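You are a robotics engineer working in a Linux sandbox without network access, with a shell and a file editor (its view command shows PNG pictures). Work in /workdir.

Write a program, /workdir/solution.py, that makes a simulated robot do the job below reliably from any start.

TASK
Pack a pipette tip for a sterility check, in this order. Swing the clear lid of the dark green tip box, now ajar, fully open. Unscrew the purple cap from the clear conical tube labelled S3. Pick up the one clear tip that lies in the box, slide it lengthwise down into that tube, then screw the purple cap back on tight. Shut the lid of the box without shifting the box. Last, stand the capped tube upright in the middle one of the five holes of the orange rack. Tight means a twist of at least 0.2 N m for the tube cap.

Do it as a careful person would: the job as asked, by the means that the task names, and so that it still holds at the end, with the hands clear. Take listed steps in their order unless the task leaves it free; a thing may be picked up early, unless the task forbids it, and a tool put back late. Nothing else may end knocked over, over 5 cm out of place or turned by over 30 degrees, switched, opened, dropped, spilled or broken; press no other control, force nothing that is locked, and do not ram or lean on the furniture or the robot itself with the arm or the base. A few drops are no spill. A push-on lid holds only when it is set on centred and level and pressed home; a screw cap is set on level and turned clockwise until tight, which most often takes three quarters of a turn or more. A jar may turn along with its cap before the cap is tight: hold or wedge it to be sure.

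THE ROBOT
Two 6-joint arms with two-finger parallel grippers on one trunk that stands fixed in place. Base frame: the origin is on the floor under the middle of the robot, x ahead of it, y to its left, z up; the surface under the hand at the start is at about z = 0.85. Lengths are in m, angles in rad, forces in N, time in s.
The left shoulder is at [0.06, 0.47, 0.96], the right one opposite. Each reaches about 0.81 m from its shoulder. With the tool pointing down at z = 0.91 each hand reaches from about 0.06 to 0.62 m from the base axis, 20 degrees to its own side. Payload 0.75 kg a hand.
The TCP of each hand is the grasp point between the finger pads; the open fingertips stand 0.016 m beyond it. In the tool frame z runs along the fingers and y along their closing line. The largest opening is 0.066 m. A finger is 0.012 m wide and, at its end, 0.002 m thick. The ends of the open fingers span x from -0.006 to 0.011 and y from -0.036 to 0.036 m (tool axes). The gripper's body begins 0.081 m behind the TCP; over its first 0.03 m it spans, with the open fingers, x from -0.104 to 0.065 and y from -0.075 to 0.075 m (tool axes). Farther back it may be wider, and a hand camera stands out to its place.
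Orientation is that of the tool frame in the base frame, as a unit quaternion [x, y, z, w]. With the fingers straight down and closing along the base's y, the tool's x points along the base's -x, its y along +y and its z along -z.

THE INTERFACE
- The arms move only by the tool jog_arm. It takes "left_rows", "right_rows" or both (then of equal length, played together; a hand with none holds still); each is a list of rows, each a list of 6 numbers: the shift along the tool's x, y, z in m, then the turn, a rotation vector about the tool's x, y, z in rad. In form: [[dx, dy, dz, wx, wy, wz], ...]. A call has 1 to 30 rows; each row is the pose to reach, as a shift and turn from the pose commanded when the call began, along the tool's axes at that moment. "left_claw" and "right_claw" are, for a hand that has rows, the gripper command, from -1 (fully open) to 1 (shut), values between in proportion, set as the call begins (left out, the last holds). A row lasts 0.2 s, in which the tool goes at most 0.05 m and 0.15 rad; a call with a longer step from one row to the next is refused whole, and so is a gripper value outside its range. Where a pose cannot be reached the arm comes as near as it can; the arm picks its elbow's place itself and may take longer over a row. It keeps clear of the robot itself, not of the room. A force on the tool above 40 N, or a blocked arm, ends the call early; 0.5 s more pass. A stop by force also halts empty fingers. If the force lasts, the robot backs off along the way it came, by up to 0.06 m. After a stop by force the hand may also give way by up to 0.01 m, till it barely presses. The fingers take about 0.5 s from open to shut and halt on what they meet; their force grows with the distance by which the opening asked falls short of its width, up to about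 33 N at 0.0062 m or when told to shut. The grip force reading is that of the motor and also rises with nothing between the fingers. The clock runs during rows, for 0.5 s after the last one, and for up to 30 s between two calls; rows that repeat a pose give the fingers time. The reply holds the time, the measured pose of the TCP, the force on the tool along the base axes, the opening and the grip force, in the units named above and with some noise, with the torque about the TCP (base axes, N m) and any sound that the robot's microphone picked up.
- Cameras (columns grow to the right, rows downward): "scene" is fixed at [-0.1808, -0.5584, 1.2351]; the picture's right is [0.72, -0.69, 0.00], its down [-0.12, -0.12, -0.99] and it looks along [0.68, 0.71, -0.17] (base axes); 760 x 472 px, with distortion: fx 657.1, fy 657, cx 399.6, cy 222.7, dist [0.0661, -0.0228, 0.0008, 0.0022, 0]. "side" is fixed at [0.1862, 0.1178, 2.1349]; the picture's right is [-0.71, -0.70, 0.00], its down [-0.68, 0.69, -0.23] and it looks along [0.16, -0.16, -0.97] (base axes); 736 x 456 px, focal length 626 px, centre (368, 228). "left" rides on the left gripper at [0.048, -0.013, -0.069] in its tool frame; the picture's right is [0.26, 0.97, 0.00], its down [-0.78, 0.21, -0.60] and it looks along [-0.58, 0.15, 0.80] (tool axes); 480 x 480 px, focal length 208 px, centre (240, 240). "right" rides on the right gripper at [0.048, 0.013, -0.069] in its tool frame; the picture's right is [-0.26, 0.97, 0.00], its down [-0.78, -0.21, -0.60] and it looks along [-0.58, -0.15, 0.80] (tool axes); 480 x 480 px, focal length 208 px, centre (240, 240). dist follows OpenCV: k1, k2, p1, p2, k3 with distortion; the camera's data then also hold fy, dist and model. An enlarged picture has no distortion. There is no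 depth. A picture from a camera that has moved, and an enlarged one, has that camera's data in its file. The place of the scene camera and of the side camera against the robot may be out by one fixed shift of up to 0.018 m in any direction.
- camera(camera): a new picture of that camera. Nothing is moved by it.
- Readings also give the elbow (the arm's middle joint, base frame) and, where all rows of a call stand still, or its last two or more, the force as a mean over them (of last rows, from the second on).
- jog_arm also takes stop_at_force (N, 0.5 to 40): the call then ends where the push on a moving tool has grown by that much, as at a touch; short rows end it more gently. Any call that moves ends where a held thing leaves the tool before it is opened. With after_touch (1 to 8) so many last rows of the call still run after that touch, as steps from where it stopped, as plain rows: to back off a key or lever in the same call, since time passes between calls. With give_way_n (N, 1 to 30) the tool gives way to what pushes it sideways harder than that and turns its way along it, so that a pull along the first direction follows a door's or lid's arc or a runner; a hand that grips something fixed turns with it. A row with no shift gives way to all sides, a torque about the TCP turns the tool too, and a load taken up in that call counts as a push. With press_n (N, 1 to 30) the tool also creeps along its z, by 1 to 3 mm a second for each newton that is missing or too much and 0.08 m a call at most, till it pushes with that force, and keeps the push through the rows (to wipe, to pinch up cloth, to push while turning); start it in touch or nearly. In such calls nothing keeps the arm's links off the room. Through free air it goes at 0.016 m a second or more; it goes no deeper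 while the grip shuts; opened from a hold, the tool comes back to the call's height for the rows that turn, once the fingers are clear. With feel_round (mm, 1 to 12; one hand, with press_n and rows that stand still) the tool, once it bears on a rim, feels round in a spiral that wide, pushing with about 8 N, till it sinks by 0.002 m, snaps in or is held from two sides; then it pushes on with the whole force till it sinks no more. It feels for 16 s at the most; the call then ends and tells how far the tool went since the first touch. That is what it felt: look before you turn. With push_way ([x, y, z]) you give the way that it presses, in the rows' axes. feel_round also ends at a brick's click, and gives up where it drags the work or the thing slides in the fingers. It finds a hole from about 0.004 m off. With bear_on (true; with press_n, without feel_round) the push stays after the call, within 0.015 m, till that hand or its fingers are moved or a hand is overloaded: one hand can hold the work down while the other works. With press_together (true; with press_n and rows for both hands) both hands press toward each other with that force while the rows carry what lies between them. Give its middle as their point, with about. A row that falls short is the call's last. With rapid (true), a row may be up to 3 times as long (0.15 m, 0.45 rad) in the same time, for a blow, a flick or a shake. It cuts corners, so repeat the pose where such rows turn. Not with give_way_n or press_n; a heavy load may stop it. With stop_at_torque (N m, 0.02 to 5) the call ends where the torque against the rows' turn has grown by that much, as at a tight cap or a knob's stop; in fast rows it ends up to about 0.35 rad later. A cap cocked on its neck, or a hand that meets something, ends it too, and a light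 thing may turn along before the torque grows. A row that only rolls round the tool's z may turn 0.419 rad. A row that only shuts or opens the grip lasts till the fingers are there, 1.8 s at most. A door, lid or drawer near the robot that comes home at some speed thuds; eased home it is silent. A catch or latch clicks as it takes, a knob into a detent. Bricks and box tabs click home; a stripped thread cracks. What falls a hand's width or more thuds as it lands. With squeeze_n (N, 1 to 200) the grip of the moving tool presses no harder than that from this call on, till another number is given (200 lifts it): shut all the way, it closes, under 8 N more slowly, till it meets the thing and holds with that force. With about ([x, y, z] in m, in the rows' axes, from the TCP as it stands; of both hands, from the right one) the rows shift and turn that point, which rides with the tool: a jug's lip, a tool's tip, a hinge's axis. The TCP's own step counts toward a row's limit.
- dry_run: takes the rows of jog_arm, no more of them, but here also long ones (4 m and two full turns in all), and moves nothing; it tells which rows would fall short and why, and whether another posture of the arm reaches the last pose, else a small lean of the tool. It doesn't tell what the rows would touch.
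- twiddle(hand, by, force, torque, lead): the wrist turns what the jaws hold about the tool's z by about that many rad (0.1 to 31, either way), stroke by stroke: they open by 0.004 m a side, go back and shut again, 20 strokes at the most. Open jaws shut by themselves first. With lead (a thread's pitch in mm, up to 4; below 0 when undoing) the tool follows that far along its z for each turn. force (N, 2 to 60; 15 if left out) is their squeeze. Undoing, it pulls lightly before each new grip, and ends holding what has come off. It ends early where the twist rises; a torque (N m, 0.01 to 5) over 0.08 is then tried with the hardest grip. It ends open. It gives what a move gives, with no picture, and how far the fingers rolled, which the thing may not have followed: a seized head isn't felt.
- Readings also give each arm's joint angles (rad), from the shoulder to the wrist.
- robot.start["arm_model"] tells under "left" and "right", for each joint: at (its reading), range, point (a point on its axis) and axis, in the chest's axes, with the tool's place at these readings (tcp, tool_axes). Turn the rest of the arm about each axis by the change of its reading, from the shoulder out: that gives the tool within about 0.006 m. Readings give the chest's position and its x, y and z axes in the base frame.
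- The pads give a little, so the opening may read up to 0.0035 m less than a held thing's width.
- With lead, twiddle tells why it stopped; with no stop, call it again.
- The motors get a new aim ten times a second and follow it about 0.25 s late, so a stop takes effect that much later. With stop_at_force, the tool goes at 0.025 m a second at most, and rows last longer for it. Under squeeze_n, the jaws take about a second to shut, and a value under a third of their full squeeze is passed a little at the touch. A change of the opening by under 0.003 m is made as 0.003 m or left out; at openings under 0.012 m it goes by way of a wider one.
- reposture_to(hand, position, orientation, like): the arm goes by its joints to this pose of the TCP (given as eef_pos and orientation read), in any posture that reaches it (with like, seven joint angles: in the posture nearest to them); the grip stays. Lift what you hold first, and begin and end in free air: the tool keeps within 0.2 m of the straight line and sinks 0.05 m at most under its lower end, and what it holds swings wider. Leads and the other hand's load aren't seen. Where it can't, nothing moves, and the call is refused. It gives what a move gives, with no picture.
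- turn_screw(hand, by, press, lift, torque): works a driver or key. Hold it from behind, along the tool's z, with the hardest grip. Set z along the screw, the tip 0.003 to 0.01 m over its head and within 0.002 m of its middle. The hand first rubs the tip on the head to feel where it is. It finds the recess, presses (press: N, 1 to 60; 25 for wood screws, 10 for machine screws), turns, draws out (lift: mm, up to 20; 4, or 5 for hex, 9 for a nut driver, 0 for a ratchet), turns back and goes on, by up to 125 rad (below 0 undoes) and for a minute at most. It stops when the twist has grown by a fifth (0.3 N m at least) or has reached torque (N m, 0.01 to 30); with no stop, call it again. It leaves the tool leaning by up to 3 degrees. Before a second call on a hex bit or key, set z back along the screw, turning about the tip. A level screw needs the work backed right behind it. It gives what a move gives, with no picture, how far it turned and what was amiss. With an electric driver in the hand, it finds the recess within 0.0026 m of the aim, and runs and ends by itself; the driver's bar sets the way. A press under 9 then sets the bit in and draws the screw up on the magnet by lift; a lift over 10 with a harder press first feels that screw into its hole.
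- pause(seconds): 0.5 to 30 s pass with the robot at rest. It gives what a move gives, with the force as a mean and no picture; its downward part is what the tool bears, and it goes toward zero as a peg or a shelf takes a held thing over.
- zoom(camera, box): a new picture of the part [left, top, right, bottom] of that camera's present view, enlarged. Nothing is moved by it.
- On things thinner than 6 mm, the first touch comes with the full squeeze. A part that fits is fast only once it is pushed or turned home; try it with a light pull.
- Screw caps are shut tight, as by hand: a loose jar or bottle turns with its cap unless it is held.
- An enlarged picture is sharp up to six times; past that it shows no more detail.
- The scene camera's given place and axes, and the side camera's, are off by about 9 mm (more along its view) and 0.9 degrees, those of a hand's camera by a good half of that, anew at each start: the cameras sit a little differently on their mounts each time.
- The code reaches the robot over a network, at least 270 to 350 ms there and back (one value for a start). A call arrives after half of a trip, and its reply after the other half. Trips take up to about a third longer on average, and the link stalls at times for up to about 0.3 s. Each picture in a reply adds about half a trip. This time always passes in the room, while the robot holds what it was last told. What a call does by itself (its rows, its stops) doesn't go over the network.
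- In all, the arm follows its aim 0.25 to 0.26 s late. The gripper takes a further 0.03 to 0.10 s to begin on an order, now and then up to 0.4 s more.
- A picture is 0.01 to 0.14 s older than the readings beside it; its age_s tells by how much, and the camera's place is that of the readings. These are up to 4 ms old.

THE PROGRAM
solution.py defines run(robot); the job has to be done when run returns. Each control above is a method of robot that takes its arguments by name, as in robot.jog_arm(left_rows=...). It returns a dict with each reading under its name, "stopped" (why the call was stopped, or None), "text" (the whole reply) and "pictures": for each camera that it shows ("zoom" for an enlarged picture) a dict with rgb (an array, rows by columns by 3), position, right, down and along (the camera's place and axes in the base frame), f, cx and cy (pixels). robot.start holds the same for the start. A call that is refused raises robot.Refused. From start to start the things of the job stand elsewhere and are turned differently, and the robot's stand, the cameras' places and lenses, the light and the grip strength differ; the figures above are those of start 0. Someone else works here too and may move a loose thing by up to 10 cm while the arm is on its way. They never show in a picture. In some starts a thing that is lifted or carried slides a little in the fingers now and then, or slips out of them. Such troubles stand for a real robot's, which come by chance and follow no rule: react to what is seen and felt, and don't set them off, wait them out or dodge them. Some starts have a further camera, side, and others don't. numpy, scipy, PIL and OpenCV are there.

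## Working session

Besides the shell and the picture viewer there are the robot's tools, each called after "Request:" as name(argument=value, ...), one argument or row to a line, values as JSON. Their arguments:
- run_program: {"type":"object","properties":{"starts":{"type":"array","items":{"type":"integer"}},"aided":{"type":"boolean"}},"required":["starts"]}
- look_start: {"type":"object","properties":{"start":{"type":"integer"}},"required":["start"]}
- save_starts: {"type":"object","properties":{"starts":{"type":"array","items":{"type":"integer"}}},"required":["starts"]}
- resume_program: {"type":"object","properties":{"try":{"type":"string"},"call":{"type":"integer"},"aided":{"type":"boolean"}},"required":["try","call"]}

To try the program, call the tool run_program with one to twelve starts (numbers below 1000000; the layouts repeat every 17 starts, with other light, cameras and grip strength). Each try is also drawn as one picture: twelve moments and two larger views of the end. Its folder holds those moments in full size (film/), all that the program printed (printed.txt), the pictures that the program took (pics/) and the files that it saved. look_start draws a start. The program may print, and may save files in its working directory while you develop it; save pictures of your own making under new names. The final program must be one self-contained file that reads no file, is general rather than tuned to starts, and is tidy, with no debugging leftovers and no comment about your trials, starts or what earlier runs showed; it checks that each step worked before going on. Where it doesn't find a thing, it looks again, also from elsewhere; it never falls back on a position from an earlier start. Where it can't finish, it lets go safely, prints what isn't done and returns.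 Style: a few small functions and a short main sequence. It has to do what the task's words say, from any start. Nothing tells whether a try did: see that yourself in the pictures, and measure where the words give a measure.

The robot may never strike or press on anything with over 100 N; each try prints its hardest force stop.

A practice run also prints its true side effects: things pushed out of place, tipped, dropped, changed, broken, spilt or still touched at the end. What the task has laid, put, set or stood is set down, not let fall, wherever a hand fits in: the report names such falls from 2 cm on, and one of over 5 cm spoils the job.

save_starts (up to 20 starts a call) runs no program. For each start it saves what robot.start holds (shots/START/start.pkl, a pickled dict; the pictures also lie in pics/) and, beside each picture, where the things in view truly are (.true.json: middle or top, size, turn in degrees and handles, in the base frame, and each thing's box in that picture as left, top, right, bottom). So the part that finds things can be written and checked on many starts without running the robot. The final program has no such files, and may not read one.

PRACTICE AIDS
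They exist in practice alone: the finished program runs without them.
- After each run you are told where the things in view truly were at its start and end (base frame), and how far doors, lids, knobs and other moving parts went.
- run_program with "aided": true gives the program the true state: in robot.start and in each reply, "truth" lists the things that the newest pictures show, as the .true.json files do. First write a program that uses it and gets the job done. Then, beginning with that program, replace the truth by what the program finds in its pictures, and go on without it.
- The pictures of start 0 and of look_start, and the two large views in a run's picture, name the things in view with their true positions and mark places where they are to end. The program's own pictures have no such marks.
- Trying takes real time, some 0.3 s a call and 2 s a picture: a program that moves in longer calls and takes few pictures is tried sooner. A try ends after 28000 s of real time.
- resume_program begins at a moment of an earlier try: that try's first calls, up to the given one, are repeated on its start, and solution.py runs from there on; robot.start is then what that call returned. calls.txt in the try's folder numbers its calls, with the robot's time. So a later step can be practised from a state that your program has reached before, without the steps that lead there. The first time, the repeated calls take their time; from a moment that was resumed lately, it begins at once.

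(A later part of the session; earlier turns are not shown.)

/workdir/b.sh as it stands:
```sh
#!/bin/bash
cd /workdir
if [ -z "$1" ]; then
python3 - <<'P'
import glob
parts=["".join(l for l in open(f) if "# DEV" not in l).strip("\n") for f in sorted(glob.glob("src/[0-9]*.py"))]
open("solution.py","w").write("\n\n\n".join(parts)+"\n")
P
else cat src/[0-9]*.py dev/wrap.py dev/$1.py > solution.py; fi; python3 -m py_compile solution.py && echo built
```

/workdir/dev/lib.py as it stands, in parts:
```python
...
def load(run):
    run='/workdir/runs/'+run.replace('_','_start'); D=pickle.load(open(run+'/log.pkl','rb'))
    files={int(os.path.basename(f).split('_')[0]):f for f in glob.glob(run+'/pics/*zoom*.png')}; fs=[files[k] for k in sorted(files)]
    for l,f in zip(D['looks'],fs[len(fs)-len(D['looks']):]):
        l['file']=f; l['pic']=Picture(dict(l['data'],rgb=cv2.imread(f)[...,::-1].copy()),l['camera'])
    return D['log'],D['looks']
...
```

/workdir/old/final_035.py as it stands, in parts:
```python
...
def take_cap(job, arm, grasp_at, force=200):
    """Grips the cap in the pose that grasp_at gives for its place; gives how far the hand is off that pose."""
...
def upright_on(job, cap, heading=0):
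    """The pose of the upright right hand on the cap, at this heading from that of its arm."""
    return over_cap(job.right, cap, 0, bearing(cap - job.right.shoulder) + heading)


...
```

Request:
run_program(
  starts=[669045,217356,673416,366312,550425,697839,31022,481883,773420,52465,239103,608636],
)

```text
start 669045: the program ran to its end; ended at 637 s after 341 calls; force stops 0; side effects: none; picture: runs/040_start669045/film.png
truly, at the start (base frame, m): tip box lid middle [0.437, -0.15, 0.972], turned to 29.8 degrees (shut 0.0, open 115.0); sample tube middle [0.36, 0.036, 0.906], turned 13.0 degrees; fresh pipette tip middle [0.399, -0.194, 0.943], turned 8.0 degrees; tube cap middle [0.36, 0.036, 0.96], turned 13.0 degrees; tip box middle [0.42, -0.15, 0.895], turned -90.0 degrees; tube rack middle [0.463, 0.11, 0.877], turned -90.0 degrees; glass vial middle [0.62, 0.07, 0.943], turned -62.0 degrees; glass vial middle [0.62, 0.053, 0.943], turned -75.0 degrees; glass vial middle [0.62, 0.086, 0.943], turned -99.0 degrees; glass vial middle [0.62, 0.037, 0.943], turned -88.0 degrees; glass vial middle [0.62, 0.102, 0.943], turned -86.0 degrees; glass vial middle [0.62, 0.021, 0.943], turned -101.0 degrees; glass vial middle [0.62, 0.118, 0.943], turned -73.0 degrees; sample pot cap middle [0.569, -0.096, 0.901], turned -90.0 degrees; glass vial middle [0.62, 0.005, 0.943], turned -64.0 degrees; glass vial middle [0.62, 0.134, 0.943], turned -110.0 degrees
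truly, at the end (base frame, m): tip box lid middle [0.423, -0.155, 0.95], turned to -0.0 degrees (shut 0.0, open 115.0); sample tube middle [0.462, 0.109, 0.91], turned 19.0 degrees; fresh pipette tip middle [0.461, 0.108, 0.904], turned 47.0 degrees; tube rack hole 3 top [0.463, 0.11, 0.854], turned -90.0 degrees; pipette plunger middle [0.59, -0.45, 1.096], slid to -0.0 (shut 0.0, open 0.014); hand pipette middle [0.59, -0.45, 0.985], turned -90.0 degrees; tip box middle [0.424, -0.155, 0.895], turned -91.0 degrees; tube cap middle [0.462, 0.109, 0.964], turned 128.0 degrees; pipette stand middle [0.59, -0.45, 0.959], turned -90.0 degrees
truly, parts that move: tip box lid turns from 0 (shut) to 115 (open) degrees: 29.8 at the start, -0 to 115 on the way, -0 at the end; pipette plunger slides from 0 (shut) to 14 (open) mm: -0 at the start, -0 to -0 on the way, -0 at the end

start 217356: the program ran to its end; ended at 651 s after 351 calls; force stops 0; side effects: none; picture: runs/040_start217356/film.png
truly, at the start (base frame, m): tip box lid middle [0.437, -0.15, 0.972], turned to 29.8 degrees (shut 0.0, open 115.0); sample tube middle [0.331, 0.051, 0.906], turned 32.0 degrees; fresh pipette tip middle [0.399, -0.194, 0.943], turned 8.0 degrees; tube rack hole 3 top [0.463, 0.11, 0.854], turned -90.0 degrees; tube cap middle [0.331, 0.051, 0.96], turned 32.0 degrees; tip box middle [0.42, -0.15, 0.895], turned -90.0 degrees; tube rack middle [0.463, 0.11, 0.877], turned -90.0 degrees; sample pot cap middle [0.569, -0.096, 0.901], turned -90.0 degrees; glass vial middle [0.62, 0.086, 0.943], turned -99.0 degrees; glass vial middle [0.62, 0.102, 0.943], turned -86.0 degrees; glass vial middle [0.62, 0.07, 0.943], turned -62.0 degrees; glass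 vial middle [0.62, 0.118, 0.943], turned -73.0 degrees; glass vial middle [0.62, 0.053, 0.943], turned -75.0 degrees; glass vial middle [0.62, 0.134, 0.943], turned -110.0 degrees; glass vial middle [0.62, 0.037, 0.943], turned -88.0 degrees; glass vial middle [0.62, 0.021, 0.943], turned -101.0 degrees
truly, at the end (base frame, m): tip box lid middle [0.419, -0.15, 0.95], turned to -0.0 degrees (shut 0.0, open 115.0); sample tube middle [0.463, 0.109, 0.91], turned 0.0 degrees; fresh pipette tip middle [0.461, 0.109, 0.904], turned 12.0 degrees; tube rack hole 3 top [0.463, 0.11, 0.854], turned -90.0 degrees; pipette plunger middle [0.59, -0.45, 1.096], slid to -0.0 (shut 0.0, open 0.014); hand pipette middle [0.59, -0.45, 0.985], turned -90.0 degrees; tip box middle [0.42, -0.15, 0.895], turned -90.0 degrees; tube cap middle [0.463, 0.109, 0.964], turned 116.0 degrees; pipette stand middle [0.59, -0.45, 0.959], turned -90.0 degrees
truly, parts that move: tip box lid turns from 0 (shut) to 115 (open) degrees: 29.8 at the start, -0 to 115 on the way, -0 at the end; pipette plunger slides from 0 (shut) to 14 (open) mm: -0 at the start, -0 to -0 on the way, -0 at the end

start 673416: the program ran to its end; ended at 655 s after 347 calls; force stops 0; side effects: none; picture: runs/040_start673416/film.png
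truly, at the start (base frame, m): tip box lid middle [0.437, -0.15, 0.972], turned to 29.8 degrees (shut 0.0, open 115.0); sample tube middle [0.335, -0.016, 0.906], turned 95.0 degrees; fresh pipette tip middle [0.399, -0.194, 0.943], turned 8.0 degrees; tube rack hole 3 top [0.463, 0.11, 0.854], turned -90.0 degrees; tip box middle [0.42, -0.15, 0.895], turned -90.0 degrees; tube cap middle [0.335, -0.016, 0.96], turned 95.0 degrees; pipette plunger middle [0.59, -0.45, 1.096], slid to -0.0 (shut 0.0, open 0.014); hand pipette middle [0.59, -0.45, 0.985], turned -90.0 degrees; dispensing stand middle [0.41, 0.725, 0.98], turned -90.0 degrees; sample pot cap middle [0.569, -0.096, 0.901], turned -90.0 degrees; pipette stand middle [0.59, -0.45, 0.959], turned -90.0 degrees; sample pot middle [0.569, -0.096, 0.877], turned -90.0 degrees
truly, at the end (base frame, m): tip box lid middle [0.419, -0.151, 0.95], turned to -0.0 degrees (shut 0.0, open 115.0); sample tube middle [0.464, 0.109, 0.911], turned 97.0 degrees; fresh pipette tip middle [0.462, 0.107, 0.904], turned 43.0 degrees; tube rack hole 3 top [0.463, 0.11, 0.854], turned -90.0 degrees; pipette plunger middle [0.59, -0.45, 1.096], slid to -0.0 (shut 0.0, open 0.014); hand pipette middle [0.59, -0.45, 0.985], turned -90.0 degrees; tip box middle [0.42, -0.151, 0.895], turned -91.0 degrees; tube cap middle [0.464, 0.109, 0.965], turned -143.0 degrees; pipette stand middle [0.59, -0.45, 0.959], turned -90.0 degrees
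truly, parts that move: tip box lid turns from 0 (shut) to 115 (open) degrees: 29.8 at the start, -0 to 115 on the way, -0 at the end; pipette plunger slides from 0 (shut) to 14 (open) mm: -0 at the start, -0 to -0 on the way, -0 at the end

start 366312: the program ran to its end; ended at 656 s after 354 calls; force stops 0; side effects: none; picture: runs/040_start366312/film.png
truly, at the start (base frame, m): tip box lid middle [0.437, -0.15, 0.972], turned to 29.8 degrees (shut 0.0, open 115.0); sample tube middle [0.291, 0.011, 0.906], turned -99.0 degrees; fresh pipette tip middle [0.399, -0.194, 0.943], turned 8.0 degrees; tube rack hole 3 top [0.463, 0.11, 0.854], turned -90.0 degrees; tip box middle [0.42, -0.15, 0.895], turned -90.0 degrees; tube cap middle [0.291, 0.011, 0.96], turned -99.0 degrees; pipette plunger middle [0.59, -0.45, 1.096], slid to -0.0 (shut 0.0, open 0.014); sample pot cap middle [0.569, -0.096, 0.901], turned -90.0 degrees; dispensing stand middle [0.41, 0.725, 0.98], turned -90.0 degrees; hand pipette middle [0.59, -0.45, 0.985], turned -90.0 degrees; sample pot middle [0.569, -0.096, 0.877], turned -90.0 degrees; glass vial middle [0.62, -0.011, 0.943], turned -77.0 degrees; glass vial middle [0.62, 0.005, 0.943], turned -64.0 degrees; glass vial middle [0.62, 0.021, 0.943], turned -101.0 degrees
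truly, at the end (base frame, m): tip box lid middle [0.419, -0.15, 0.95], turned to -0.0 degrees (shut 0.0, open 115.0); sample tube middle [0.464, 0.11, 0.91], turned -79.0 degrees; fresh pipette tip middle [0.463, 0.107, 0.904], turned 66.0 degrees; tube rack hole 3 top [0.463, 0.11, 0.854], turned -90.0 degrees; pipette plunger middle [0.59, -0.45, 1.096], slid to -0.0 (shut 0.0, open 0.014); hand pipette middle [0.59, -0.45, 0.985], turned -90.0 degrees; tip box middle [0.419, -0.15, 0.895], turned -90.0 degrees; tube cap middle [0.464, 0.11, 0.964], turned 43.0 degrees; pipette stand middle [0.59, -0.45, 0.959], turned -90.0 degrees
truly, parts that move: tip box lid turns from 0 (shut) to 115 (open) degrees: 29.8 at the start, -0 to 115 on the way, -0 at the end; pipette plunger slides from 0 (shut) to 14 (open) mm: -0 at the start, -0 to -0 on the way, -0 at the end

start 550425: the program ran to its end; ended at 643 s after 343 calls; force stops 0; side effects: none; picture: runs/040_start550425/film.png
truly, at the start (base frame, m): tip box lid middle [0.437, -0.15, 0.972], turned to 29.8 degrees (shut 0.0, open 115.0); sample tube middle [0.356, -0.022, 0.906], turned 73.0 degrees; fresh pipette tip middle [0.399, -0.194, 0.943], turned 8.0 degrees; tube rack hole 3 top [0.463, 0.11, 0.854], turned -90.0 degrees; tube cap middle [0.356, -0.022, 0.96], turned 73.0 degrees; tip box middle [0.42, -0.15, 0.895], turned -90.0 degrees; sample pot cap middle [0.569, -0.096, 0.901], turned -90.0 degrees; dispensing stand middle [0.41, 0.725, 0.98], turned -90.0 degrees; pipette plunger middle [0.59, -0.45, 1.096], slid to -0.0 (shut 0.0, open 0.014); sample pot middle [0.569, -0.096, 0.877], turned -90.0 degrees; hand pipette middle [0.59, -0.45, 0.985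], turned -90.0 degrees; glass vial middle [0.62, -0.011, 0.943], turned -77.0 degrees; glass vial middle [0.62, 0.005, 0.943], turned -64.0 degrees; tube rack middle [0.463, 0.11, 0.877], turned -90.0 degrees
truly, at the end (base frame, m): tip box lid middle [0.419, -0.15, 0.95], turned to -0.0 degrees (shut 0.0, open 115.0); sample tube middle [0.464, 0.109, 0.91], turned 72.0 degrees; fresh pipette tip middle [0.465, 0.107, 0.904], turned 44.0 degrees; tube rack hole 3 top [0.463, 0.11, 0.854], turned -90.0 degrees; pipette plunger middle [0.59, -0.45, 1.096], slid to -0.0 (shut 0.0, open 0.014); hand pipette middle [0.59, -0.45, 0.985], turned -90.0 degrees; tip box middle [0.42, -0.15, 0.895], turned -90.0 degrees; tube cap middle [0.464, 0.109, 0.964], turned -169.0 degrees; pipette stand middle [0.59, -0.45, 0.959], turned -90.0 degrees
truly, parts that move: tip box lid turns from 0 (shut) to 115 (open) degrees: 29.8 at the start, -0 to 115 on the way, -0 at the end; pipette plunger slides from 0 (shut) to 14 (open) mm: -0 at the start, -0 to -0 on the way, -0 at the end

start 697839: the program ran to its end; ended at 688 s after 358 calls; force stops 0; side effects: none; picture: runs/040_start697839/film.png
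truly, at the start (base frame, m): tip box lid middle [0.437, -0.15, 0.972], turned to 29.8 degrees (shut 0.0, open 115.0); sample tube middle [0.274, -0.096, 0.906], turned 168.0 degrees; fresh pipette tip middle [0.399, -0.194, 0.943], turned 8.0 degrees; tube rack hole 3 top [0.463, 0.11, 0.854], turned -90.0 degrees; tube cap middle [0.274, -0.096, 0.96], turned 168.0 degrees; tip box middle [0.42, -0.15, 0.895], turned -90.0 degrees; pipette plunger middle [0.59, -0.45, 1.096], slid to -0.0 (shut 0.0, open 0.014); hand pipette middle [0.59, -0.45, 0.985], turned -90.0 degrees; dispensing stand middle [0.41, 0.725, 0.98], turned -90.0 degrees; sample pot cap middle [0.569, -0.096, 0.901], turned -90.0 degrees; pipette stand middle [0.59, -0.45, 0.959], turned -90.0 degrees; sample pot middle [0.569, -0.096, 0.877], turned -90.0 degrees
truly, at the end (base frame, m): tip box lid middle [0.419, -0.15, 0.95], turned to -0.0 degrees (shut 0.0, open 115.0); sample tube middle [0.463, 0.108, 0.91], turned 152.0 degrees; fresh pipette tip middle [0.461, 0.106, 0.904], turned 14.0 degrees; tube rack hole 3 top [0.463, 0.11, 0.854], turned -90.0 degrees; pipette plunger middle [0.59, -0.45, 1.096], slid to -0.0 (shut 0.0, open 0.014); hand pipette middle [0.59, -0.45, 0.985], turned -90.0 degrees; tip box middle [0.42, -0.15, 0.895], turned -90.0 degrees; tube cap middle [0.463, 0.108, 0.964], turned -95.0 degrees; pipette stand middle [0.59, -0.45, 0.959], turned -90.0 degrees
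truly, parts that move: tip box lid turns from 0 (shut) to 115 (open) degrees: 29.8 at the start, -0 to 115 on the way, -0 at the end; pipette plunger slides from 0 (shut) to 14 (open) mm: -0 at the start, -0 to -0 on the way, -0 at the end; tip drawer slides from 0 (shut) to 380 (open) mm: 0 at the start, 0 to 0 on the way, 0 at the end

start 31022: the program ran to its end; ended at 702 s after 381 calls; force stops 0; side effects: none; picture: runs/040_start31022/film.png
truly, at the start (base frame, m): tip box lid middle [0.537, -0.05, 0.972], turned to 29.8 degrees (shut 0.0, open 115.0); sample tube middle [0.397, 0.027, 0.906], turned 141.0 degrees; fresh pipette tip middle [0.499, -0.094, 0.943], turned 8.0 degrees; tube rack hole 3 top [0.563, 0.21, 0.854], turned -90.0 degrees; tube cap middle [0.397, 0.027, 0.96], turned 141.0 degrees; tip box middle [0.52, -0.05, 0.895], turned -90.0 degrees; tube rack middle [0.563, 0.21, 0.877], turned -90.0 degrees
truly, at the end (base frame, m): tip box lid middle [0.523, -0.051, 0.95], turned to -0.0 degrees (shut 0.0, open 115.0); sample tube middle [0.563, 0.209, 0.91], turned -168.0 degrees; fresh pipette tip middle [0.561, 0.209, 0.904], turned 74.0 degrees; tube rack hole 3 top [0.563, 0.21, 0.854], turned -90.0 degrees; tube cap middle [0.563, 0.209, 0.965], turned -91.0 degrees; pipette plunger middle [0.69, -0.35, 1.096], slid to -0.0 (shut 0.0, open 0.014); tube rack middle [0.563, 0.21, 0.877], turned -90.0 degrees; hand pipette middle [0.69, -0.35, 0.985], turned -90.0 degrees
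truly, parts that move: tip box lid turns from 0 (shut) to 115 (open) degrees: 29.8 at the start, -0 to 115 on the way, -0 at the end; pipette plunger slides from 0 (shut) to 14 (open) mm: -0 at the start, -0 to -0 on the way, -0 at the end; tip drawer slides from 0 (shut) to 380 (open) mm: 0 at the start, 0 to 0 on the way, 0 at the end; tube drawer slides from 0 (shut) to 380 (open) mm: 0 at the start, 0 to 0 on the way, 0 at the end

start 481883: the program ran to its end; ended at 647 s after 344 calls; force stops 0; side effects: none; picture: runs/040_start481883/film.png
truly, at the start (base frame, m): tip box lid middle [0.487, -0.15, 0.972], turned to 29.8 degrees (shut 0.0, open 115.0); sample tube middle [0.325, -0.061, 0.906], turned 27.0 degrees; fresh pipette tip middle [0.449, -0.194, 0.943], turned 8.0 degrees; tube cap middle [0.325, -0.061, 0.96], turned 27.0 degrees; tip box middle [0.47, -0.15, 0.895], turned -90.0 degrees; dispensing stand middle [0.46, 0.725, 0.98], turned -90.0 degrees; pipette plunger middle [0.64, -0.45, 1.096], slid to -0.0 (shut 0.0, open 0.014); sample pot cap middle [0.619, -0.096, 0.901], turned -90.0 degrees; hand pipette middle [0.64, -0.45, 0.985], turned -90.0 degrees
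truly, at the end (base frame, m): tip box lid middle [0.47, -0.15, 0.95], turned to -0.0 degrees (shut 0.0, open 115.0); sample tube middle [0.513, 0.109, 0.91], turned 16.0 degrees; fresh pipette tip middle [0.515, 0.111, 0.904], turned 13.0 degrees; tube rack hole 3 top [0.513, 0.11, 0.854], turned -90.0 degrees; pipette plunger middle [0.64, -0.45, 1.096], slid to -0.0 (shut 0.0, open 0.014); hand pipette middle [0.64, -0.45, 0.985], turned -90.0 degrees; tube cap middle [0.513, 0.109, 0.964], turned 124.0 degrees; tip box middle [0.47, -0.15, 0.895], turned -91.0 degrees
truly, parts that move: tip box lid turns from 0 (shut) to 115 (open) degrees: 29.8 at the start, -0 to 115 on the way, -0 at the end; pipette plunger slides from 0 (shut) to 14 (open) mm: -0 at the start, -0 to -0 on the way, -0 at the end; tip drawer slides from 0 (shut) to 380 (open) mm: 0 at the start, 0 to 0 on the way, 0 at the end

start 773420: the program ran to its end; ended at 710 s after 381 calls; force stops 0; side effects: none; picture: runs/040_start773420/film.png
truly, at the start (base frame, m): tip box lid middle [0.487, -0.15, 0.972], turned to 29.8 degrees (shut 0.0, open 115.0); sample tube middle [0.378, -0.077, 0.906], turned 87.0 degrees; fresh pipette tip middle [0.449, -0.194, 0.943], turned 8.0 degrees; tube rack hole 3 top [0.513, 0.11, 0.854], turned -90.0 degrees; tube cap middle [0.378, -0.077, 0.96], turned 87.0 degrees; tip box middle [0.47, -0.15, 0.895], turned -90.0 degrees; dispensing stand middle [0.46, 0.725, 0.98], turned -90.0 degrees; sample pot cap middle [0.619, -0.096, 0.901], turned -90.0 degrees; pipette plunger middle [0.64, -0.45, 1.096], slid to -0.0 (shut 0.0, open 0.014); sample pot middle [0.619, -0.096, 0.877], turned -90.0 degrees; hand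 pipette middle [0.64, -0.45, 0.985], turned -90.0 degrees
truly, at the end (base frame, m): tip box lid middle [0.47, -0.15, 0.95], turned to -0.0 degrees (shut 0.0, open 115.0); sample tube middle [0.513, 0.109, 0.91], turned 88.0 degrees; fresh pipette tip middle [0.512, 0.106, 0.904], turned 6.0 degrees; tube rack hole 3 top [0.513, 0.11, 0.854], turned -90.0 degrees; pipette plunger middle [0.64, -0.45, 1.096], slid to -0.0 (shut 0.0, open 0.014); hand pipette middle [0.64, -0.45, 0.985], turned -90.0 degrees; tip box middle [0.471, -0.15, 0.895], turned -90.0 degrees; tube cap middle [0.513, 0.109, 0.964], turned -178.0 degrees
truly, parts that move: tip box lid turns from 0 (shut) to 115 (open) degrees: 29.8 at the start, -0 to 115 on the way, -0 at the end; pipette plunger slides from 0 (shut) to 14 (open) mm: -0 at the start, -0 to -0 on the way, -0 at the end; tip drawer slides from 0 (shut) to 380 (open) mm: 0 at the start, 0 to 0 on the way, 0 at the end

start 52465: the program ran to its end; ended at 675 s after 360 calls; force stops 0; side effects: none; picture: runs/040_start52465/film.png
truly, at the start (base frame, m): tip box lid middle [0.437, -0.2, 0.972], turned to 29.8 degrees (shut 0.0, open 115.0); sample tube middle [0.306, -0.045, 0.906], turned 123.0 degrees; fresh pipette tip middle [0.399, -0.244, 0.943], turned 8.0 degrees; tube rack hole 3 top [0.463, 0.06, 0.854], turned -90.0 degrees; tube cap middle [0.306, -0.045, 0.96], turned 123.0 degrees; tip box middle [0.42, -0.2, 0.895], turned -90.0 degrees; dispensing stand middle [0.41, 0.675, 0.98], turned -90.0 degrees; sample pot cap middle [0.569, -0.146, 0.901], turned -90.0 degrees; sample pot middle [0.569, -0.146, 0.877], turned -90.0 degrees; glass vial middle [0.62, -0.061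, 0.943], turned -77.0 degrees; tube rack middle [0.463, 0.06, 0.877], turned -90.0 degrees; glass vial middle [0.62, -0.045, 0.943], turned -64.0 degrees; glass vial middle [0.62, -0.029, 0.943], turned -101.0 degrees; carboy cap middle [0.704, 0.667, 1.034], turned -90.0 degrees
truly, at the end (base frame, m): tip box lid middle [0.42, -0.2, 0.95], turned to -0.0 degrees (shut 0.0, open 115.0); sample tube middle [0.461, 0.06, 0.91], turned 137.0 degrees; fresh pipette tip middle [0.459, 0.061, 0.904], turned 41.0 degrees; tube rack hole 3 top [0.463, 0.06, 0.854], turned -90.0 degrees; pipette plunger middle [0.59, -0.5, 1.096], slid to -0.0 (shut 0.0, open 0.014); tip box middle [0.42, -0.2, 0.895], turned -91.0 degrees; hand pipette middle [0.59, -0.5, 0.985], turned -90.0 degrees; dispensing stand middle [0.41, 0.675, 0.98], turned -90.0 degrees; pipette stand middle [0.59, -0.5, 0.959], turned -90.0 degrees; tube cap middle [0.461, 0.06, 0.964], turned -116.0 degrees
truly, parts that move: tip box lid turns from 0 (shut) to 115 (open) degrees: 29.8 at the start, -0 to 115 on the way, -0 at the end; pipette plunger slides from 0 (shut) to 14 (open) mm: -0 at the start, -0 to -0 on the way, -0 at the end

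start 239103: the program ran to its end; ended at 640 s after 334 calls; force stops 0; side effects: none; picture: runs/040_start239103/film.png
truly, at the start (base frame, m): tip box lid middle [0.437, -0.2, 0.972], turned to 29.8 degrees (shut 0.0, open 115.0); sample tube middle [0.279, -0.025, 0.906], turned -41.0 degrees; fresh pipette tip middle [0.399, -0.244, 0.943], turned 8.0 degrees; tube cap middle [0.279, -0.025, 0.96], turned -41.0 degrees; tip box middle [0.42, -0.2, 0.895], turned -90.0 degrees; dispensing stand middle [0.41, 0.675, 0.98], turned -90.0 degrees; sample pot cap middle [0.569, -0.146, 0.901], turned -90.0 degrees; sample pot middle [0.569, -0.146, 0.877], turned -90.0 degrees; glass vial middle [0.62, -0.061, 0.943], turned -77.0 degrees; tube rack middle [0.463, 0.06, 0.877], turned -90.0 degrees; glass vial middle [0.62, -0.045, 0.943], turned -64.0 degrees; glass vial middle [0.62, -0.029, 0.943], turned -101.0 degrees; hand pipette middle [0.59, -0.5, 0.985], turned -90.0 degrees; glass vial middle [0.62, -0.013, 0.943], turned -88.0 degrees
truly, at the end (base frame, m): tip box lid middle [0.42, -0.199, 0.95], turned to -0.0 degrees (shut 0.0, open 115.0); sample tube middle [0.464, 0.058, 0.91], turned -41.0 degrees; fresh pipette tip middle [0.464, 0.056, 0.904], turned 43.0 degrees; tube rack hole 3 top [0.463, 0.06, 0.854], turned -90.0 degrees; pipette plunger middle [0.59, -0.5, 1.096], slid to -0.0 (shut 0.0, open 0.014); hand pipette middle [0.59, -0.5, 0.985], turned -90.0 degrees; tip box middle [0.421, -0.199, 0.895], turned -91.0 degrees; dispensing stand middle [0.41, 0.675, 0.98], turned -90.0 degrees; tube cap middle [0.464, 0.058, 0.964], turned 82.0 degrees; pipette stand middle [0.59, -0.5, 0.959], turned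 -90.0 degrees
truly, parts that move: tip box lid turns from 0 (shut) to 115 (open) degrees: 29.8 at the start, -0 to 115 on the way, -0 at the end; pipette plunger slides from 0 (shut) to 14 (open) mm: -0 at the start, -0 to -0 on the way, -0 at the end

start 608636: the program ran to its end; ended at 641 s after 342 calls; force stops 0; side effects: none; picture: runs/040_start608636/film.png
truly, at the start (base frame, m): tip box lid middle [0.437, -0.15, 0.972], turned to 29.8 degrees (shut 0.0, open 115.0); sample tube middle [0.46, -0.037, 0.906], turned 147.0 degrees; fresh pipette tip middle [0.399, -0.194, 0.943], turned 8.0 degrees; tube rack hole 3 top [0.463, 0.11, 0.854], turned -90.0 degrees; tip box middle [0.42, -0.15, 0.895], turned -90.0 degrees; tube cap middle [0.46, -0.037, 0.96], turned 147.0 degrees; sample pot cap middle [0.569, -0.096, 0.901], turned -90.0 degrees; dispensing stand middle [0.41, 0.725, 0.98], turned -90.0 degrees; sample pot middle [0.569, -0.096, 0.877], turned -90.0 degrees; glass vial middle [0.62, -0.011, 0.943], turned -77.0 degrees; glass vial middle [0.62, 0.005, 0.943], turned -64.0 degrees; glass vial middle [0.62, 0.021, 0.943], turned -101.0 degrees; tube rack middle [0.463, 0.11, 0.877], turned -90.0 degrees
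truly, at the end (base frame, m): tip box lid middle [0.419, -0.15, 0.95], turned to -0.0 degrees (shut 0.0, open 115.0); sample tube middle [0.462, 0.111, 0.91], turned 144.0 degrees; fresh pipette tip middle [0.466, 0.111, 0.904], turned 40.0 degrees; tube rack hole 3 top [0.463, 0.11, 0.854], turned -90.0 degrees; pipette plunger middle [0.59, -0.45, 1.096], slid to -0.0 (shut 0.0, open 0.014); hand pipette middle [0.59, -0.45, 0.985], turned -90.0 degrees; tip box middle [0.42, -0.15, 0.895], turned -91.0 degrees; tube cap middle [0.462, 0.111, 0.964], turned -102.0 degrees; pipette stand middle [0.59, -0.45, 0.959], turned -90.0 degrees
truly, parts that move: tip box lid turns from 0 (shut) to 115 (open) degrees: 29.8 at the start, -0 to 115 on the way, -0 at the end; pipette plunger slides from 0 (shut) to 14 (open) mm: -0 at the start, -0 to -0 on the way, -0 at the end; tip drawer slides from 0 (shut) to 380 (open) mm: 0 at the start, 0 to 0 on the way, 0 at the end
```

```bash
cd /workdir; cat runs/040_*/printed.txt | wc -c; python - <<'P'
for d in ['040_start31022','040_start669045']:
    L=[l.split() for l in open(f'/workdir/runs/{d}/calls.txt')]
    print(d)
    prev=0; out=[]
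    for l in L:
        t=float(l[1]); out.append(f"{l[0]}{l[3][0]}{t-prev:.1f}"); prev=t
    print(' '.join(out[225:305] if '31022' in d else out[64:92]+['...']+out[245:305]))
P
python - <<'P'
import glob,cv2,numpy as np
fs=sorted(glob.glob('/workdir/runs/040_start669045/film/*.png'))
t=[]
for f in fs[:12]:
    im=cv2.imread(f); h,w=im.shape[:2]
    im=cv2.resize(im[h//2:, w//2:w*15//16],(350,250)); cv2.putText(im,f.split('/')[-1][:14],(3,18),0,0.6,(0,255,255),2); t.append(im)
cv2.imwrite('/workdir/v/f669045.png',np.vstack([np.hstack(t[i:i+4]) for i in (0,4,8)]))
P
```

```text
0
040_start31022
226j2.3 227j3.5 228j3.6 229j1.7 230j1.6 231j2.4 232z0.4 233j2.1 234j1.7 235j1.6 236j2.4 237j2.5 238j2.4 239j2.5 240j2.4 241j2.5 242j2.3 243j6.8 244j2.6 245j1.6 246j2.3 247j2.4 248j2.5 249j2.5 250j2.4 251j2.5 252j2.2 253j6.9 254j2.5 255j1.7 256j2.2 257j2.5 258j2.4 259j2.3 260z0.3 261j2.3 262j2.5 263j2.3 264r1.1 265r2.1 266j1.1 267j1.6 268j2.3 269j2.2 270j2.3 271r1.4 272r4.2 273j1.0 274r2.1 275j1.0 276z0.3 277j3.3 278r2.3 279r1.2 280j1.2 281j2.4 282j1.6 283j2.7 284j2.1 285r1.8 286r1.1 287j1.0 288j1.7 289j2.4 290j6.7 291j2.3 292j2.0 293j2.7 294r1.2 295r2.3 296j1.1 297j2.3 298r1.9 299j1.1 300z0.4 301j3.2 302r1.8 303j1.0 304j1.6 305j2.1
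040_start669045
65j3.0 66r3.0 67r1.4 68j1.0 69j1.8 70j2.2 71j7.0 72j2.3 73j2.4 74j2.2 75r1.2 76r2.9 77j1.0 78z0.3 79r2.5 80j1.0 81r2.0 82r1.1 83j1.1 84z0.2 85j2.4 86j2.2 87j2.0 88j2.2 89j1.9 90j2.9 91j2.6 92j2.1 ... 246j2.5 247j2.4 248j2.6 249z0.3 250j2.2 251j2.4 252j2.3 253r1.0 254r2.1 255j1.0 256j1.6 257j2.2 258j2.4 259j2.3 260r1.5 261r4.4 262j1.0 263r1.7 264j1.0 265z0.3 266j3.1 267r2.6 268r1.2 269j1.0 270j2.2 271j2.7 272j2.1 273r2.1 274r1.1 275j1.1 276j1.6 277j2.5 278j6.7 279j2.3 280j2.0 281j2.6 282r1.2 283r2.6 284j1.0 285j2.2 286r2.3 287j1.0 288z0.3 289j3.3 290r1.9 291j1.0 292j1.6 293j2.3 294j6.9 295j1.4 296j2.0 297j2.4 298r1.2 299r2.2 300j1.0 301z0.4 302r2.6 303j1.1 304r1.9 305j1.1
```

View /workdir/v/f669045.png

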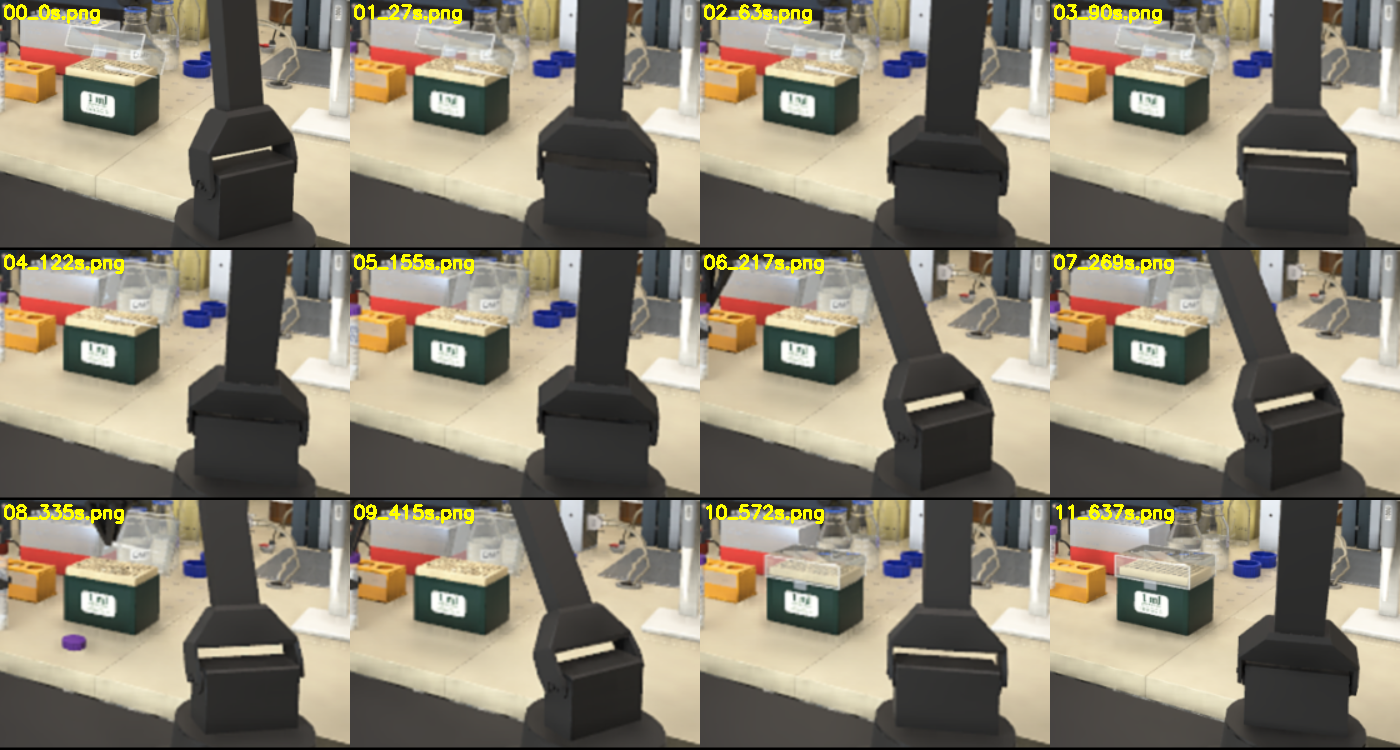

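```bash
cd /workdir && cat > solution.py <<'P'
def run(robot):
    r = robot.start
    print("at the end of tightening", r["right_torque"][2], r["left_torque"][2], r["right_opening"], r["left_opening"])
    out = []
    for k in range(14):
        r = robot.jog_arm(right_rows=[[0, 0, 0, 0, 0, -0.04]] * 2)
        out.append((r["right_torque"][2], r["left_torque"][2]))
    print(out)
P
```

```text
(no output)
```

Request:
resume_program(
  try="040_start31022",
  call=258,
)

```text
start 31022: the program ran to its end; ended at 498 s after 14 calls; force stops 0; side effects: sample is still touched; sample/cap is still touched; picture: runs/041_start31022/film.png
truly, at the start (base frame, m): tip box lid middle [0.537, -0.05, 0.972], turned to 29.8 degrees (shut 0.0, open 115.0); sample tube middle [0.397, 0.027, 0.906], turned 141.0 degrees; fresh pipette tip middle [0.499, -0.094, 0.943], turned 8.0 degrees; tube rack hole 3 top [0.563, 0.21, 0.854], turned -90.0 degrees; tube cap middle [0.397, 0.027, 0.96], turned 141.0 degrees; tip box middle [0.52, -0.05, 0.895], turned -90.0 degrees; tube rack middle [0.563, 0.21, 0.877], turned -90.0 degrees
truly, at the end (base frame, m): tip box lid middle [0.615, -0.05, 0.963], turned to 115.0 degrees (shut 0.0, open 115.0); sample tube middle [0.395, -0.081, 0.907], turned 159.0 degrees; fresh pipette tip middle [0.397, -0.085, 0.901], turned -14.0 degrees; tube rack hole 3 top [0.563, 0.21, 0.854], turned -90.0 degrees; tube cap middle [0.395, -0.082, 0.962], turned -94.0 degrees; tip box middle [0.523, -0.049, 0.895], turned -91.0 degrees; sample pot cap middle [0.669, 0.004, 0.901], turned -90.0 degrees; sample pot middle [0.669, 0.004, 0.877], turned -90.0 degrees; tube rack middle [0.563, 0.21, 0.877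], turned -90.0 degrees; tip drawer middle [0.525, -0.35, 0.716], slid to 0.0 (shut 0.0, open 0.38); glass vial middle [0.72, 0.089, 0.943], turned -77.0 degrees; glass vial middle [0.72, 0.105, 0.943], turned -64.0 degrees; glass bottle middle [0.764, 0.023, 0.921], turned -86.0 degrees; glass vial middle [0.72, 0.121, 0.943], turned -101.0 degrees; hand pipette middle [0.69, -0.35, 0.985], turned -90.0 degrees; pipette stand middle [0.69, -0.35, 0.959], turned -90.0 degrees
truly, parts that move: tip box lid turns from 0 (shut) to 115 (open) degrees: 29.8 at the start, 29.8 to 115 on the way, 115 at the end; pipette plunger slides from 0 (shut) to 14 (open) mm: -0 at the start, -0 to -0 on the way, -0 at the end; tip drawer slides from 0 (shut) to 380 (open) mm: 0 at the start, 0 to 0 on the way, 0 at the end; tube drawer slides from 0 (shut) to 380 (open) mm: 0 at the start, 0 to 0 on the way, 0 at the end
at the end of tightening 0.06 0.04 0.0339 0.024
[(-0.05, 0.01), (-0.1, 0.06), (-0.02, 0.02), (0.0, 0.06), (-0.13, 0.01), (-0.03, 0.01), (0.0, 0.05), (0.0, 0.06), (-0.08, 0.04), (-0.03, 0.06), (-0.05, 0.04), (-0.09, -0.05), (-0.12, -0.05), (-0.02, 0.01)]
```

```bash
cd /workdir && ./b.sh && cmp solution.py runs/040_start31022/solution.py && cmp solution.py old/final_035.py && echo "final restored"; python - <<'P'
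import glob,cv2,numpy as np
t=[]
for d in sorted(glob.glob('/workdir/runs/040_*')):
    im=cv2.resize(cv2.imread(sorted(glob.glob(d+'/pics/*zoom*.png'))[-1]),(300,300)); cv2.putText(im,d.split('start')[-1],(3,18),0,0.6,(0,0,255),2); t.append(im)
cv2.imwrite('/workdir/v/ends040.png',np.vstack([np.hstack(t[i:i+4]) for i in (0,4,8)]))
P
```

```text
built
final restored
```

View /workdir/v/ends040.png

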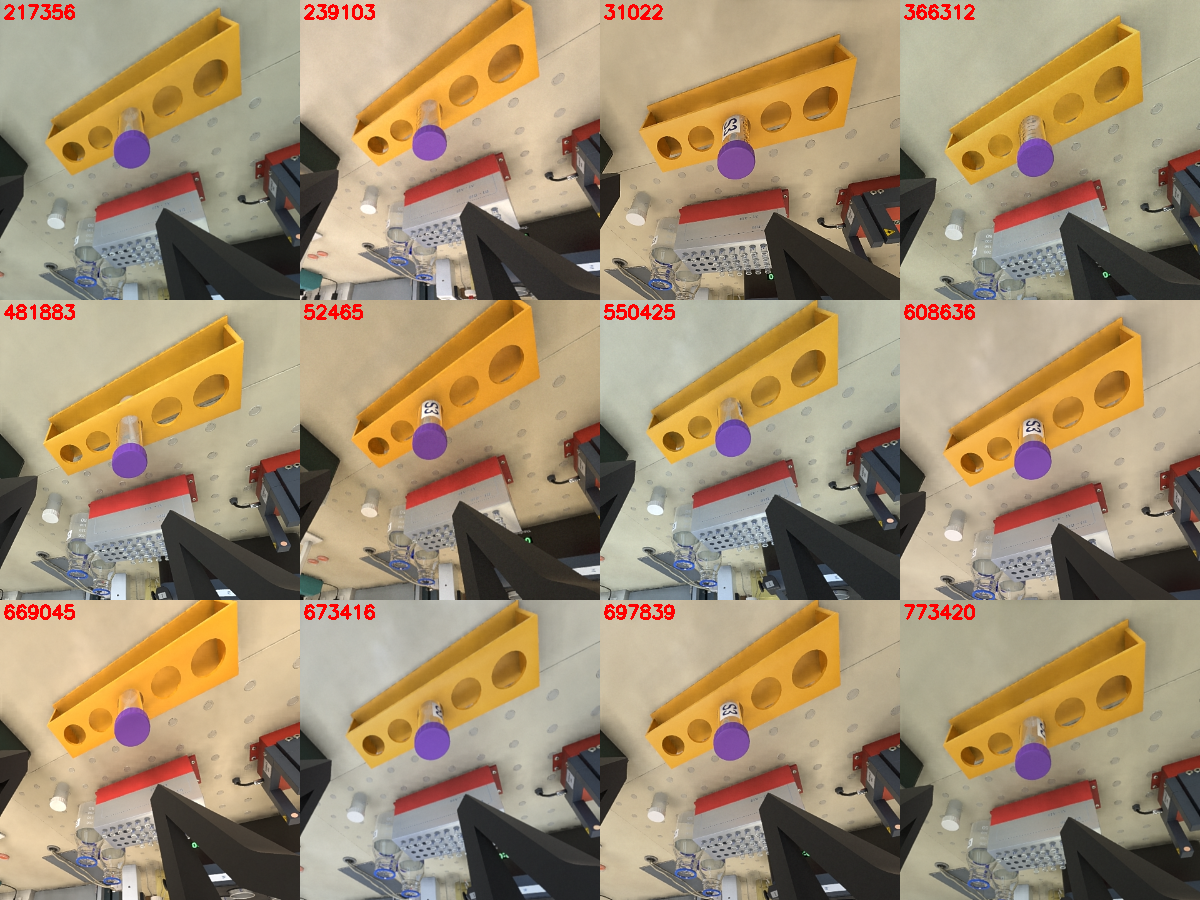

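```bash
cd /workdir && wc -l runs/040_start31022/calls.txt; sed -n 250,264p runs/040_start31022/calls.txt | tr '\n' ';'; echo; echo ---; cat runs/041_start31022/calls.txt | sed -n '250,262p' | tr '\n' ';'; wc -l runs/041_start31022/calls.txt; head -3 runs/041_start31022/calls.txt; ls runs/041_start31022 runs/041_start31022/film; ls runs/041_start31022/pics | tail -4; ls runs/040_start31022/pics | grep png | sed -n '28,60p' | tr '\n' ' '; echo; sed -n '250,256p' runs/036_start265396/calls.txt | tr '\n' ';'
```

```text
377 runs/040_start31022/calls.txt
250 459.8 s jog_arm;251 462.3 s jog_arm;252 464.5 s jog_arm;253 471.4 s jog_arm;254 473.9 s jog_arm;255 475.6 s jog_arm;256 477.8 s jog_arm;257 480.3 s jog_arm;258 482.7 s jog_arm;259 485.0 s jog_arm;260 485.3 s zoom;261 487.6 s jog_arm;262 490.1 s jog_arm;263 492.4 s jog_arm;264 493.5 s reposture_to;
---
250 457.6 s jog_arm;251 460.1 s jog_arm;252 462.4 s jog_arm;253 469.4 s jog_arm;254 471.9 s jog_arm;255 473.6 s jog_arm;256 475.8 s jog_arm;257 478.3 s jog_arm;258 480.8 s jog_arm;259 482.0 s jog_arm;260 483.3 s jog_arm;261 484.5 s jog_arm;262 485.8 s jog_arm;272 runs/041_start31022/calls.txt
1 2.0 s reposture_to
2 3.0 s jog_arm
3 3.4 s zoom
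runs/041_start31022:
calls.txt
film
film.png
printed.txt
solution.py

runs/041_start31022/film:
00_0s.png
01_23s.png
02_45s.png
03_75s.png
04_101s.png
05_129s.png
06_164s.png
07_206s.png
08_258s.png
09_341s.png
10_425s.png
11_498s.png
111_zoom.png 126_zoom.png 131_zoom.png 141_zoom.png 155_zoom.png 188_zoom.png 197_zoom.png 212_zoom.png 216_zoom.png 221_zoom.png 224_zoom.png 228_zoom.png 249_zoom.png 259_zoom.png 266_zoom.png 277_zoom.png 308_zoom.png 325_zoom.png 351_zoom.png 366_zoom.png 369_zoom.png 374_zoom.png 375_zoom.png 379_zoom.png 393_zoom.png 397_zoom.png 403_zoom.png 414_zoom.png 416_zoom.png 421_zoom.png 425_zoom.png 429_zoom.png 430_zoom.png 
250 457.3 s jog_arm;251 459.5 s jog_arm;252 461.9 s jog_arm;253 463.7 s pause;254 464.9 s jog_arm;255 466.1 s jog_arm;256 467.3 s jog_arm;ls: cannot access 'runs/041_start31022/pics': No such file or directory
```

```bash
cd /workdir && cat > solution.py <<'P'
def run(robot):
    r = robot.start
    print("start", r["right_torque"][2], r["left_torque"][2], r["right_eef_pos"], r["left_eef_pos"])
    robot.zoom(camera="left", box=[140, 240, 380, 480])
    out = []
    for k in range(16):
        r = robot.jog_arm(right_rows=[[0, 0, 0, 0, 0, 0.06]] * 2)
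        out.append((r["right_torque"][2], r["left_torque"][2]))
        if r["right_torque"][2] > 0.5:
            break
    print(out)
    robot.zoom(camera="left", box=[140, 240, 380, 480])
P
```

```text
(no output)
```

Request:
resume_program(
  try="040_start31022",
  call=258,
)

```text
start 31022: the program ran to its end; ended at 494 s after 12 calls; force stops 0; side effects: sample is still touched; sample/cap is still touched; picture: runs/042_start31022/film.png
truly, at the start (base frame, m): tip box lid middle [0.537, -0.05, 0.972], turned to 29.8 degrees (shut 0.0, open 115.0); sample tube middle [0.397, 0.027, 0.906], turned 141.0 degrees; fresh pipette tip middle [0.499, -0.094, 0.943], turned 8.0 degrees; tube rack hole 3 top [0.563, 0.21, 0.854], turned -90.0 degrees; tube cap middle [0.397, 0.027, 0.96], turned 141.0 degrees; tip box middle [0.52, -0.05, 0.895], turned -90.0 degrees; tube rack middle [0.563, 0.21, 0.877], turned -90.0 degrees
truly, at the end (base frame, m): tip box lid middle [0.615, -0.05, 0.963], turned to 115.0 degrees (shut 0.0, open 115.0); sample tube middle [0.394, -0.082, 0.907], turned 159.0 degrees; fresh pipette tip middle [0.396, -0.085, 0.901], turned -14.0 degrees; tube rack hole 3 top [0.563, 0.21, 0.854], turned -90.0 degrees; tube cap middle [0.394, -0.083, 0.961], turned -158.0 degrees; tip box middle [0.523, -0.049, 0.895], turned -91.0 degrees; sample pot cap middle [0.669, 0.004, 0.901], turned -90.0 degrees; sample pot middle [0.669, 0.004, 0.877], turned -90.0 degrees; tube rack middle [0.563, 0.21, 0.877], turned -90.0 degrees; tip drawer middle [0.525, -0.35, 0.716], slid to 0.0 (shut 0.0, open 0.38); glass vial middle [0.72, 0.089, 0.943], turned -77.0 degrees; glass bottle middle [0.764, 0.023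, 0.921], turned -86.0 degrees; glass vial middle [0.72, 0.121, 0.943], turned -101.0 degrees; hand pipette middle [0.69, -0.35, 0.985], turned -90.0 degrees; pipette stand middle [0.69, -0.35, 0.959], turned -90.0 degrees; glass vial middle [0.741, 0.137, 0.943], turned -85.0 degrees
truly, parts that move: tip box lid turns from 0 (shut) to 115 (open) degrees: 29.8 at the start, 29.8 to 115 on the way, 115 at the end; tip drawer slides from 0 (shut) to 380 (open) mm: 0 at the start, 0 to 0 on the way, 0 at the end
start 0.06 0.04 [0.3908, -0.0707, 0.9723] [0.3857, -0.0889, 0.9259]
[(0.06, -0.03), (0.12, -0.02), (0.15, -0.08), (0.21, -0.12), (0.27, -0.12), (0.29, -0.23), (0.43, -0.26), (0.46, -0.27), (0.48, -0.33), (0.51, -0.38)]
```

```bash
cd /workdir && cp old/final_035.py solution.py; d=$(ls -d runs/* | tail -1); python - <<P
import glob,cv2,numpy as np,json
fs=['runs/040_start31022/pics/%d_zoom.png'%k for k in (266,277,308)]+sorted(glob.glob('$d/pics/*zoom*.png'))[-2:]
t=[]
for f in fs:
    im=cv2.resize(cv2.imread(f),(380,380)); cv2.putText(im,f[5:8]+' '+f.split('/')[-1][:3],(3,18),0,0.6,(0,0,255),2); t.append(im)
    print(f,json.load(open(f[:-3]+'json'))['position'])
cv2.imwrite('/workdir/v/rel.png',np.vstack([np.hstack(t[:3]),np.hstack(t[3:]+[t[0]*0])]))
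P
```

```text
runs/040_start31022/pics/266_zoom.png [0.3335, -0.2032, 0.9881]
runs/040_start31022/pics/277_zoom.png [0.3412, -0.0312, 0.8808]
runs/040_start31022/pics/308_zoom.png [0.3413, -0.0466, 1.0361]
runs/042_start31022/pics/305_zoom.png [0.3415, -0.0315, 0.8806]
runs/042_start31022/pics/316_zoom.png [0.3407, -0.0324, 0.8811]
```

View /workdir/v/rel.png

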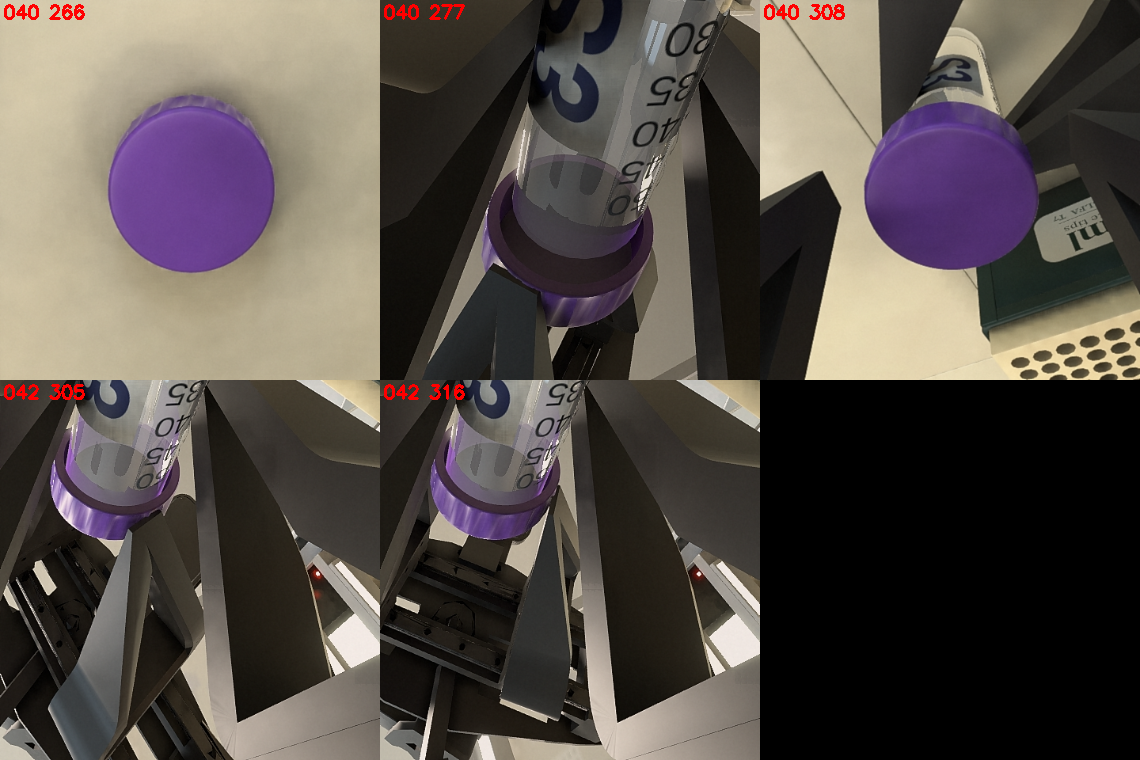

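```bash
cd /workdir && cp old/final_035.py solution.py && cat >> solution.py <<'P'


_turn_cap = turn_cap
SEEN = []


def turn_cap(arm, angle, rise):
    _turn_cap(arm, angle, rise)
    if angle < 0:
        SEEN.append(round((arm.twist - arm.other.twist) / 2, 2))


def undo_test(job):
    print("tightening", len(SEEN), SEEN[-4:], "largest before", max(SEEN[:-4]))
    take_cap(job, job.right, lambda cap: upright_on(job, cap))
    out = []
    for k in range(30):
        r = job.robot.jog_arm(right_rows=[[0, 0, 0, 0, 0, -0.02 if k < 20 else -0.06]] * 2)
        out.append((-r["right_torque"][2], r["left_torque"][2]))
    out = np.array(out)
    print("undoing: peak", out.max(0), "mean of both", out.mean(1).max().round(2), "free", out[-5:].mean(0).round(2))


STEPS = STEPS[:6] + [undo_test]
P
python -m py_compile solution.py
```

```text
(no output)
```

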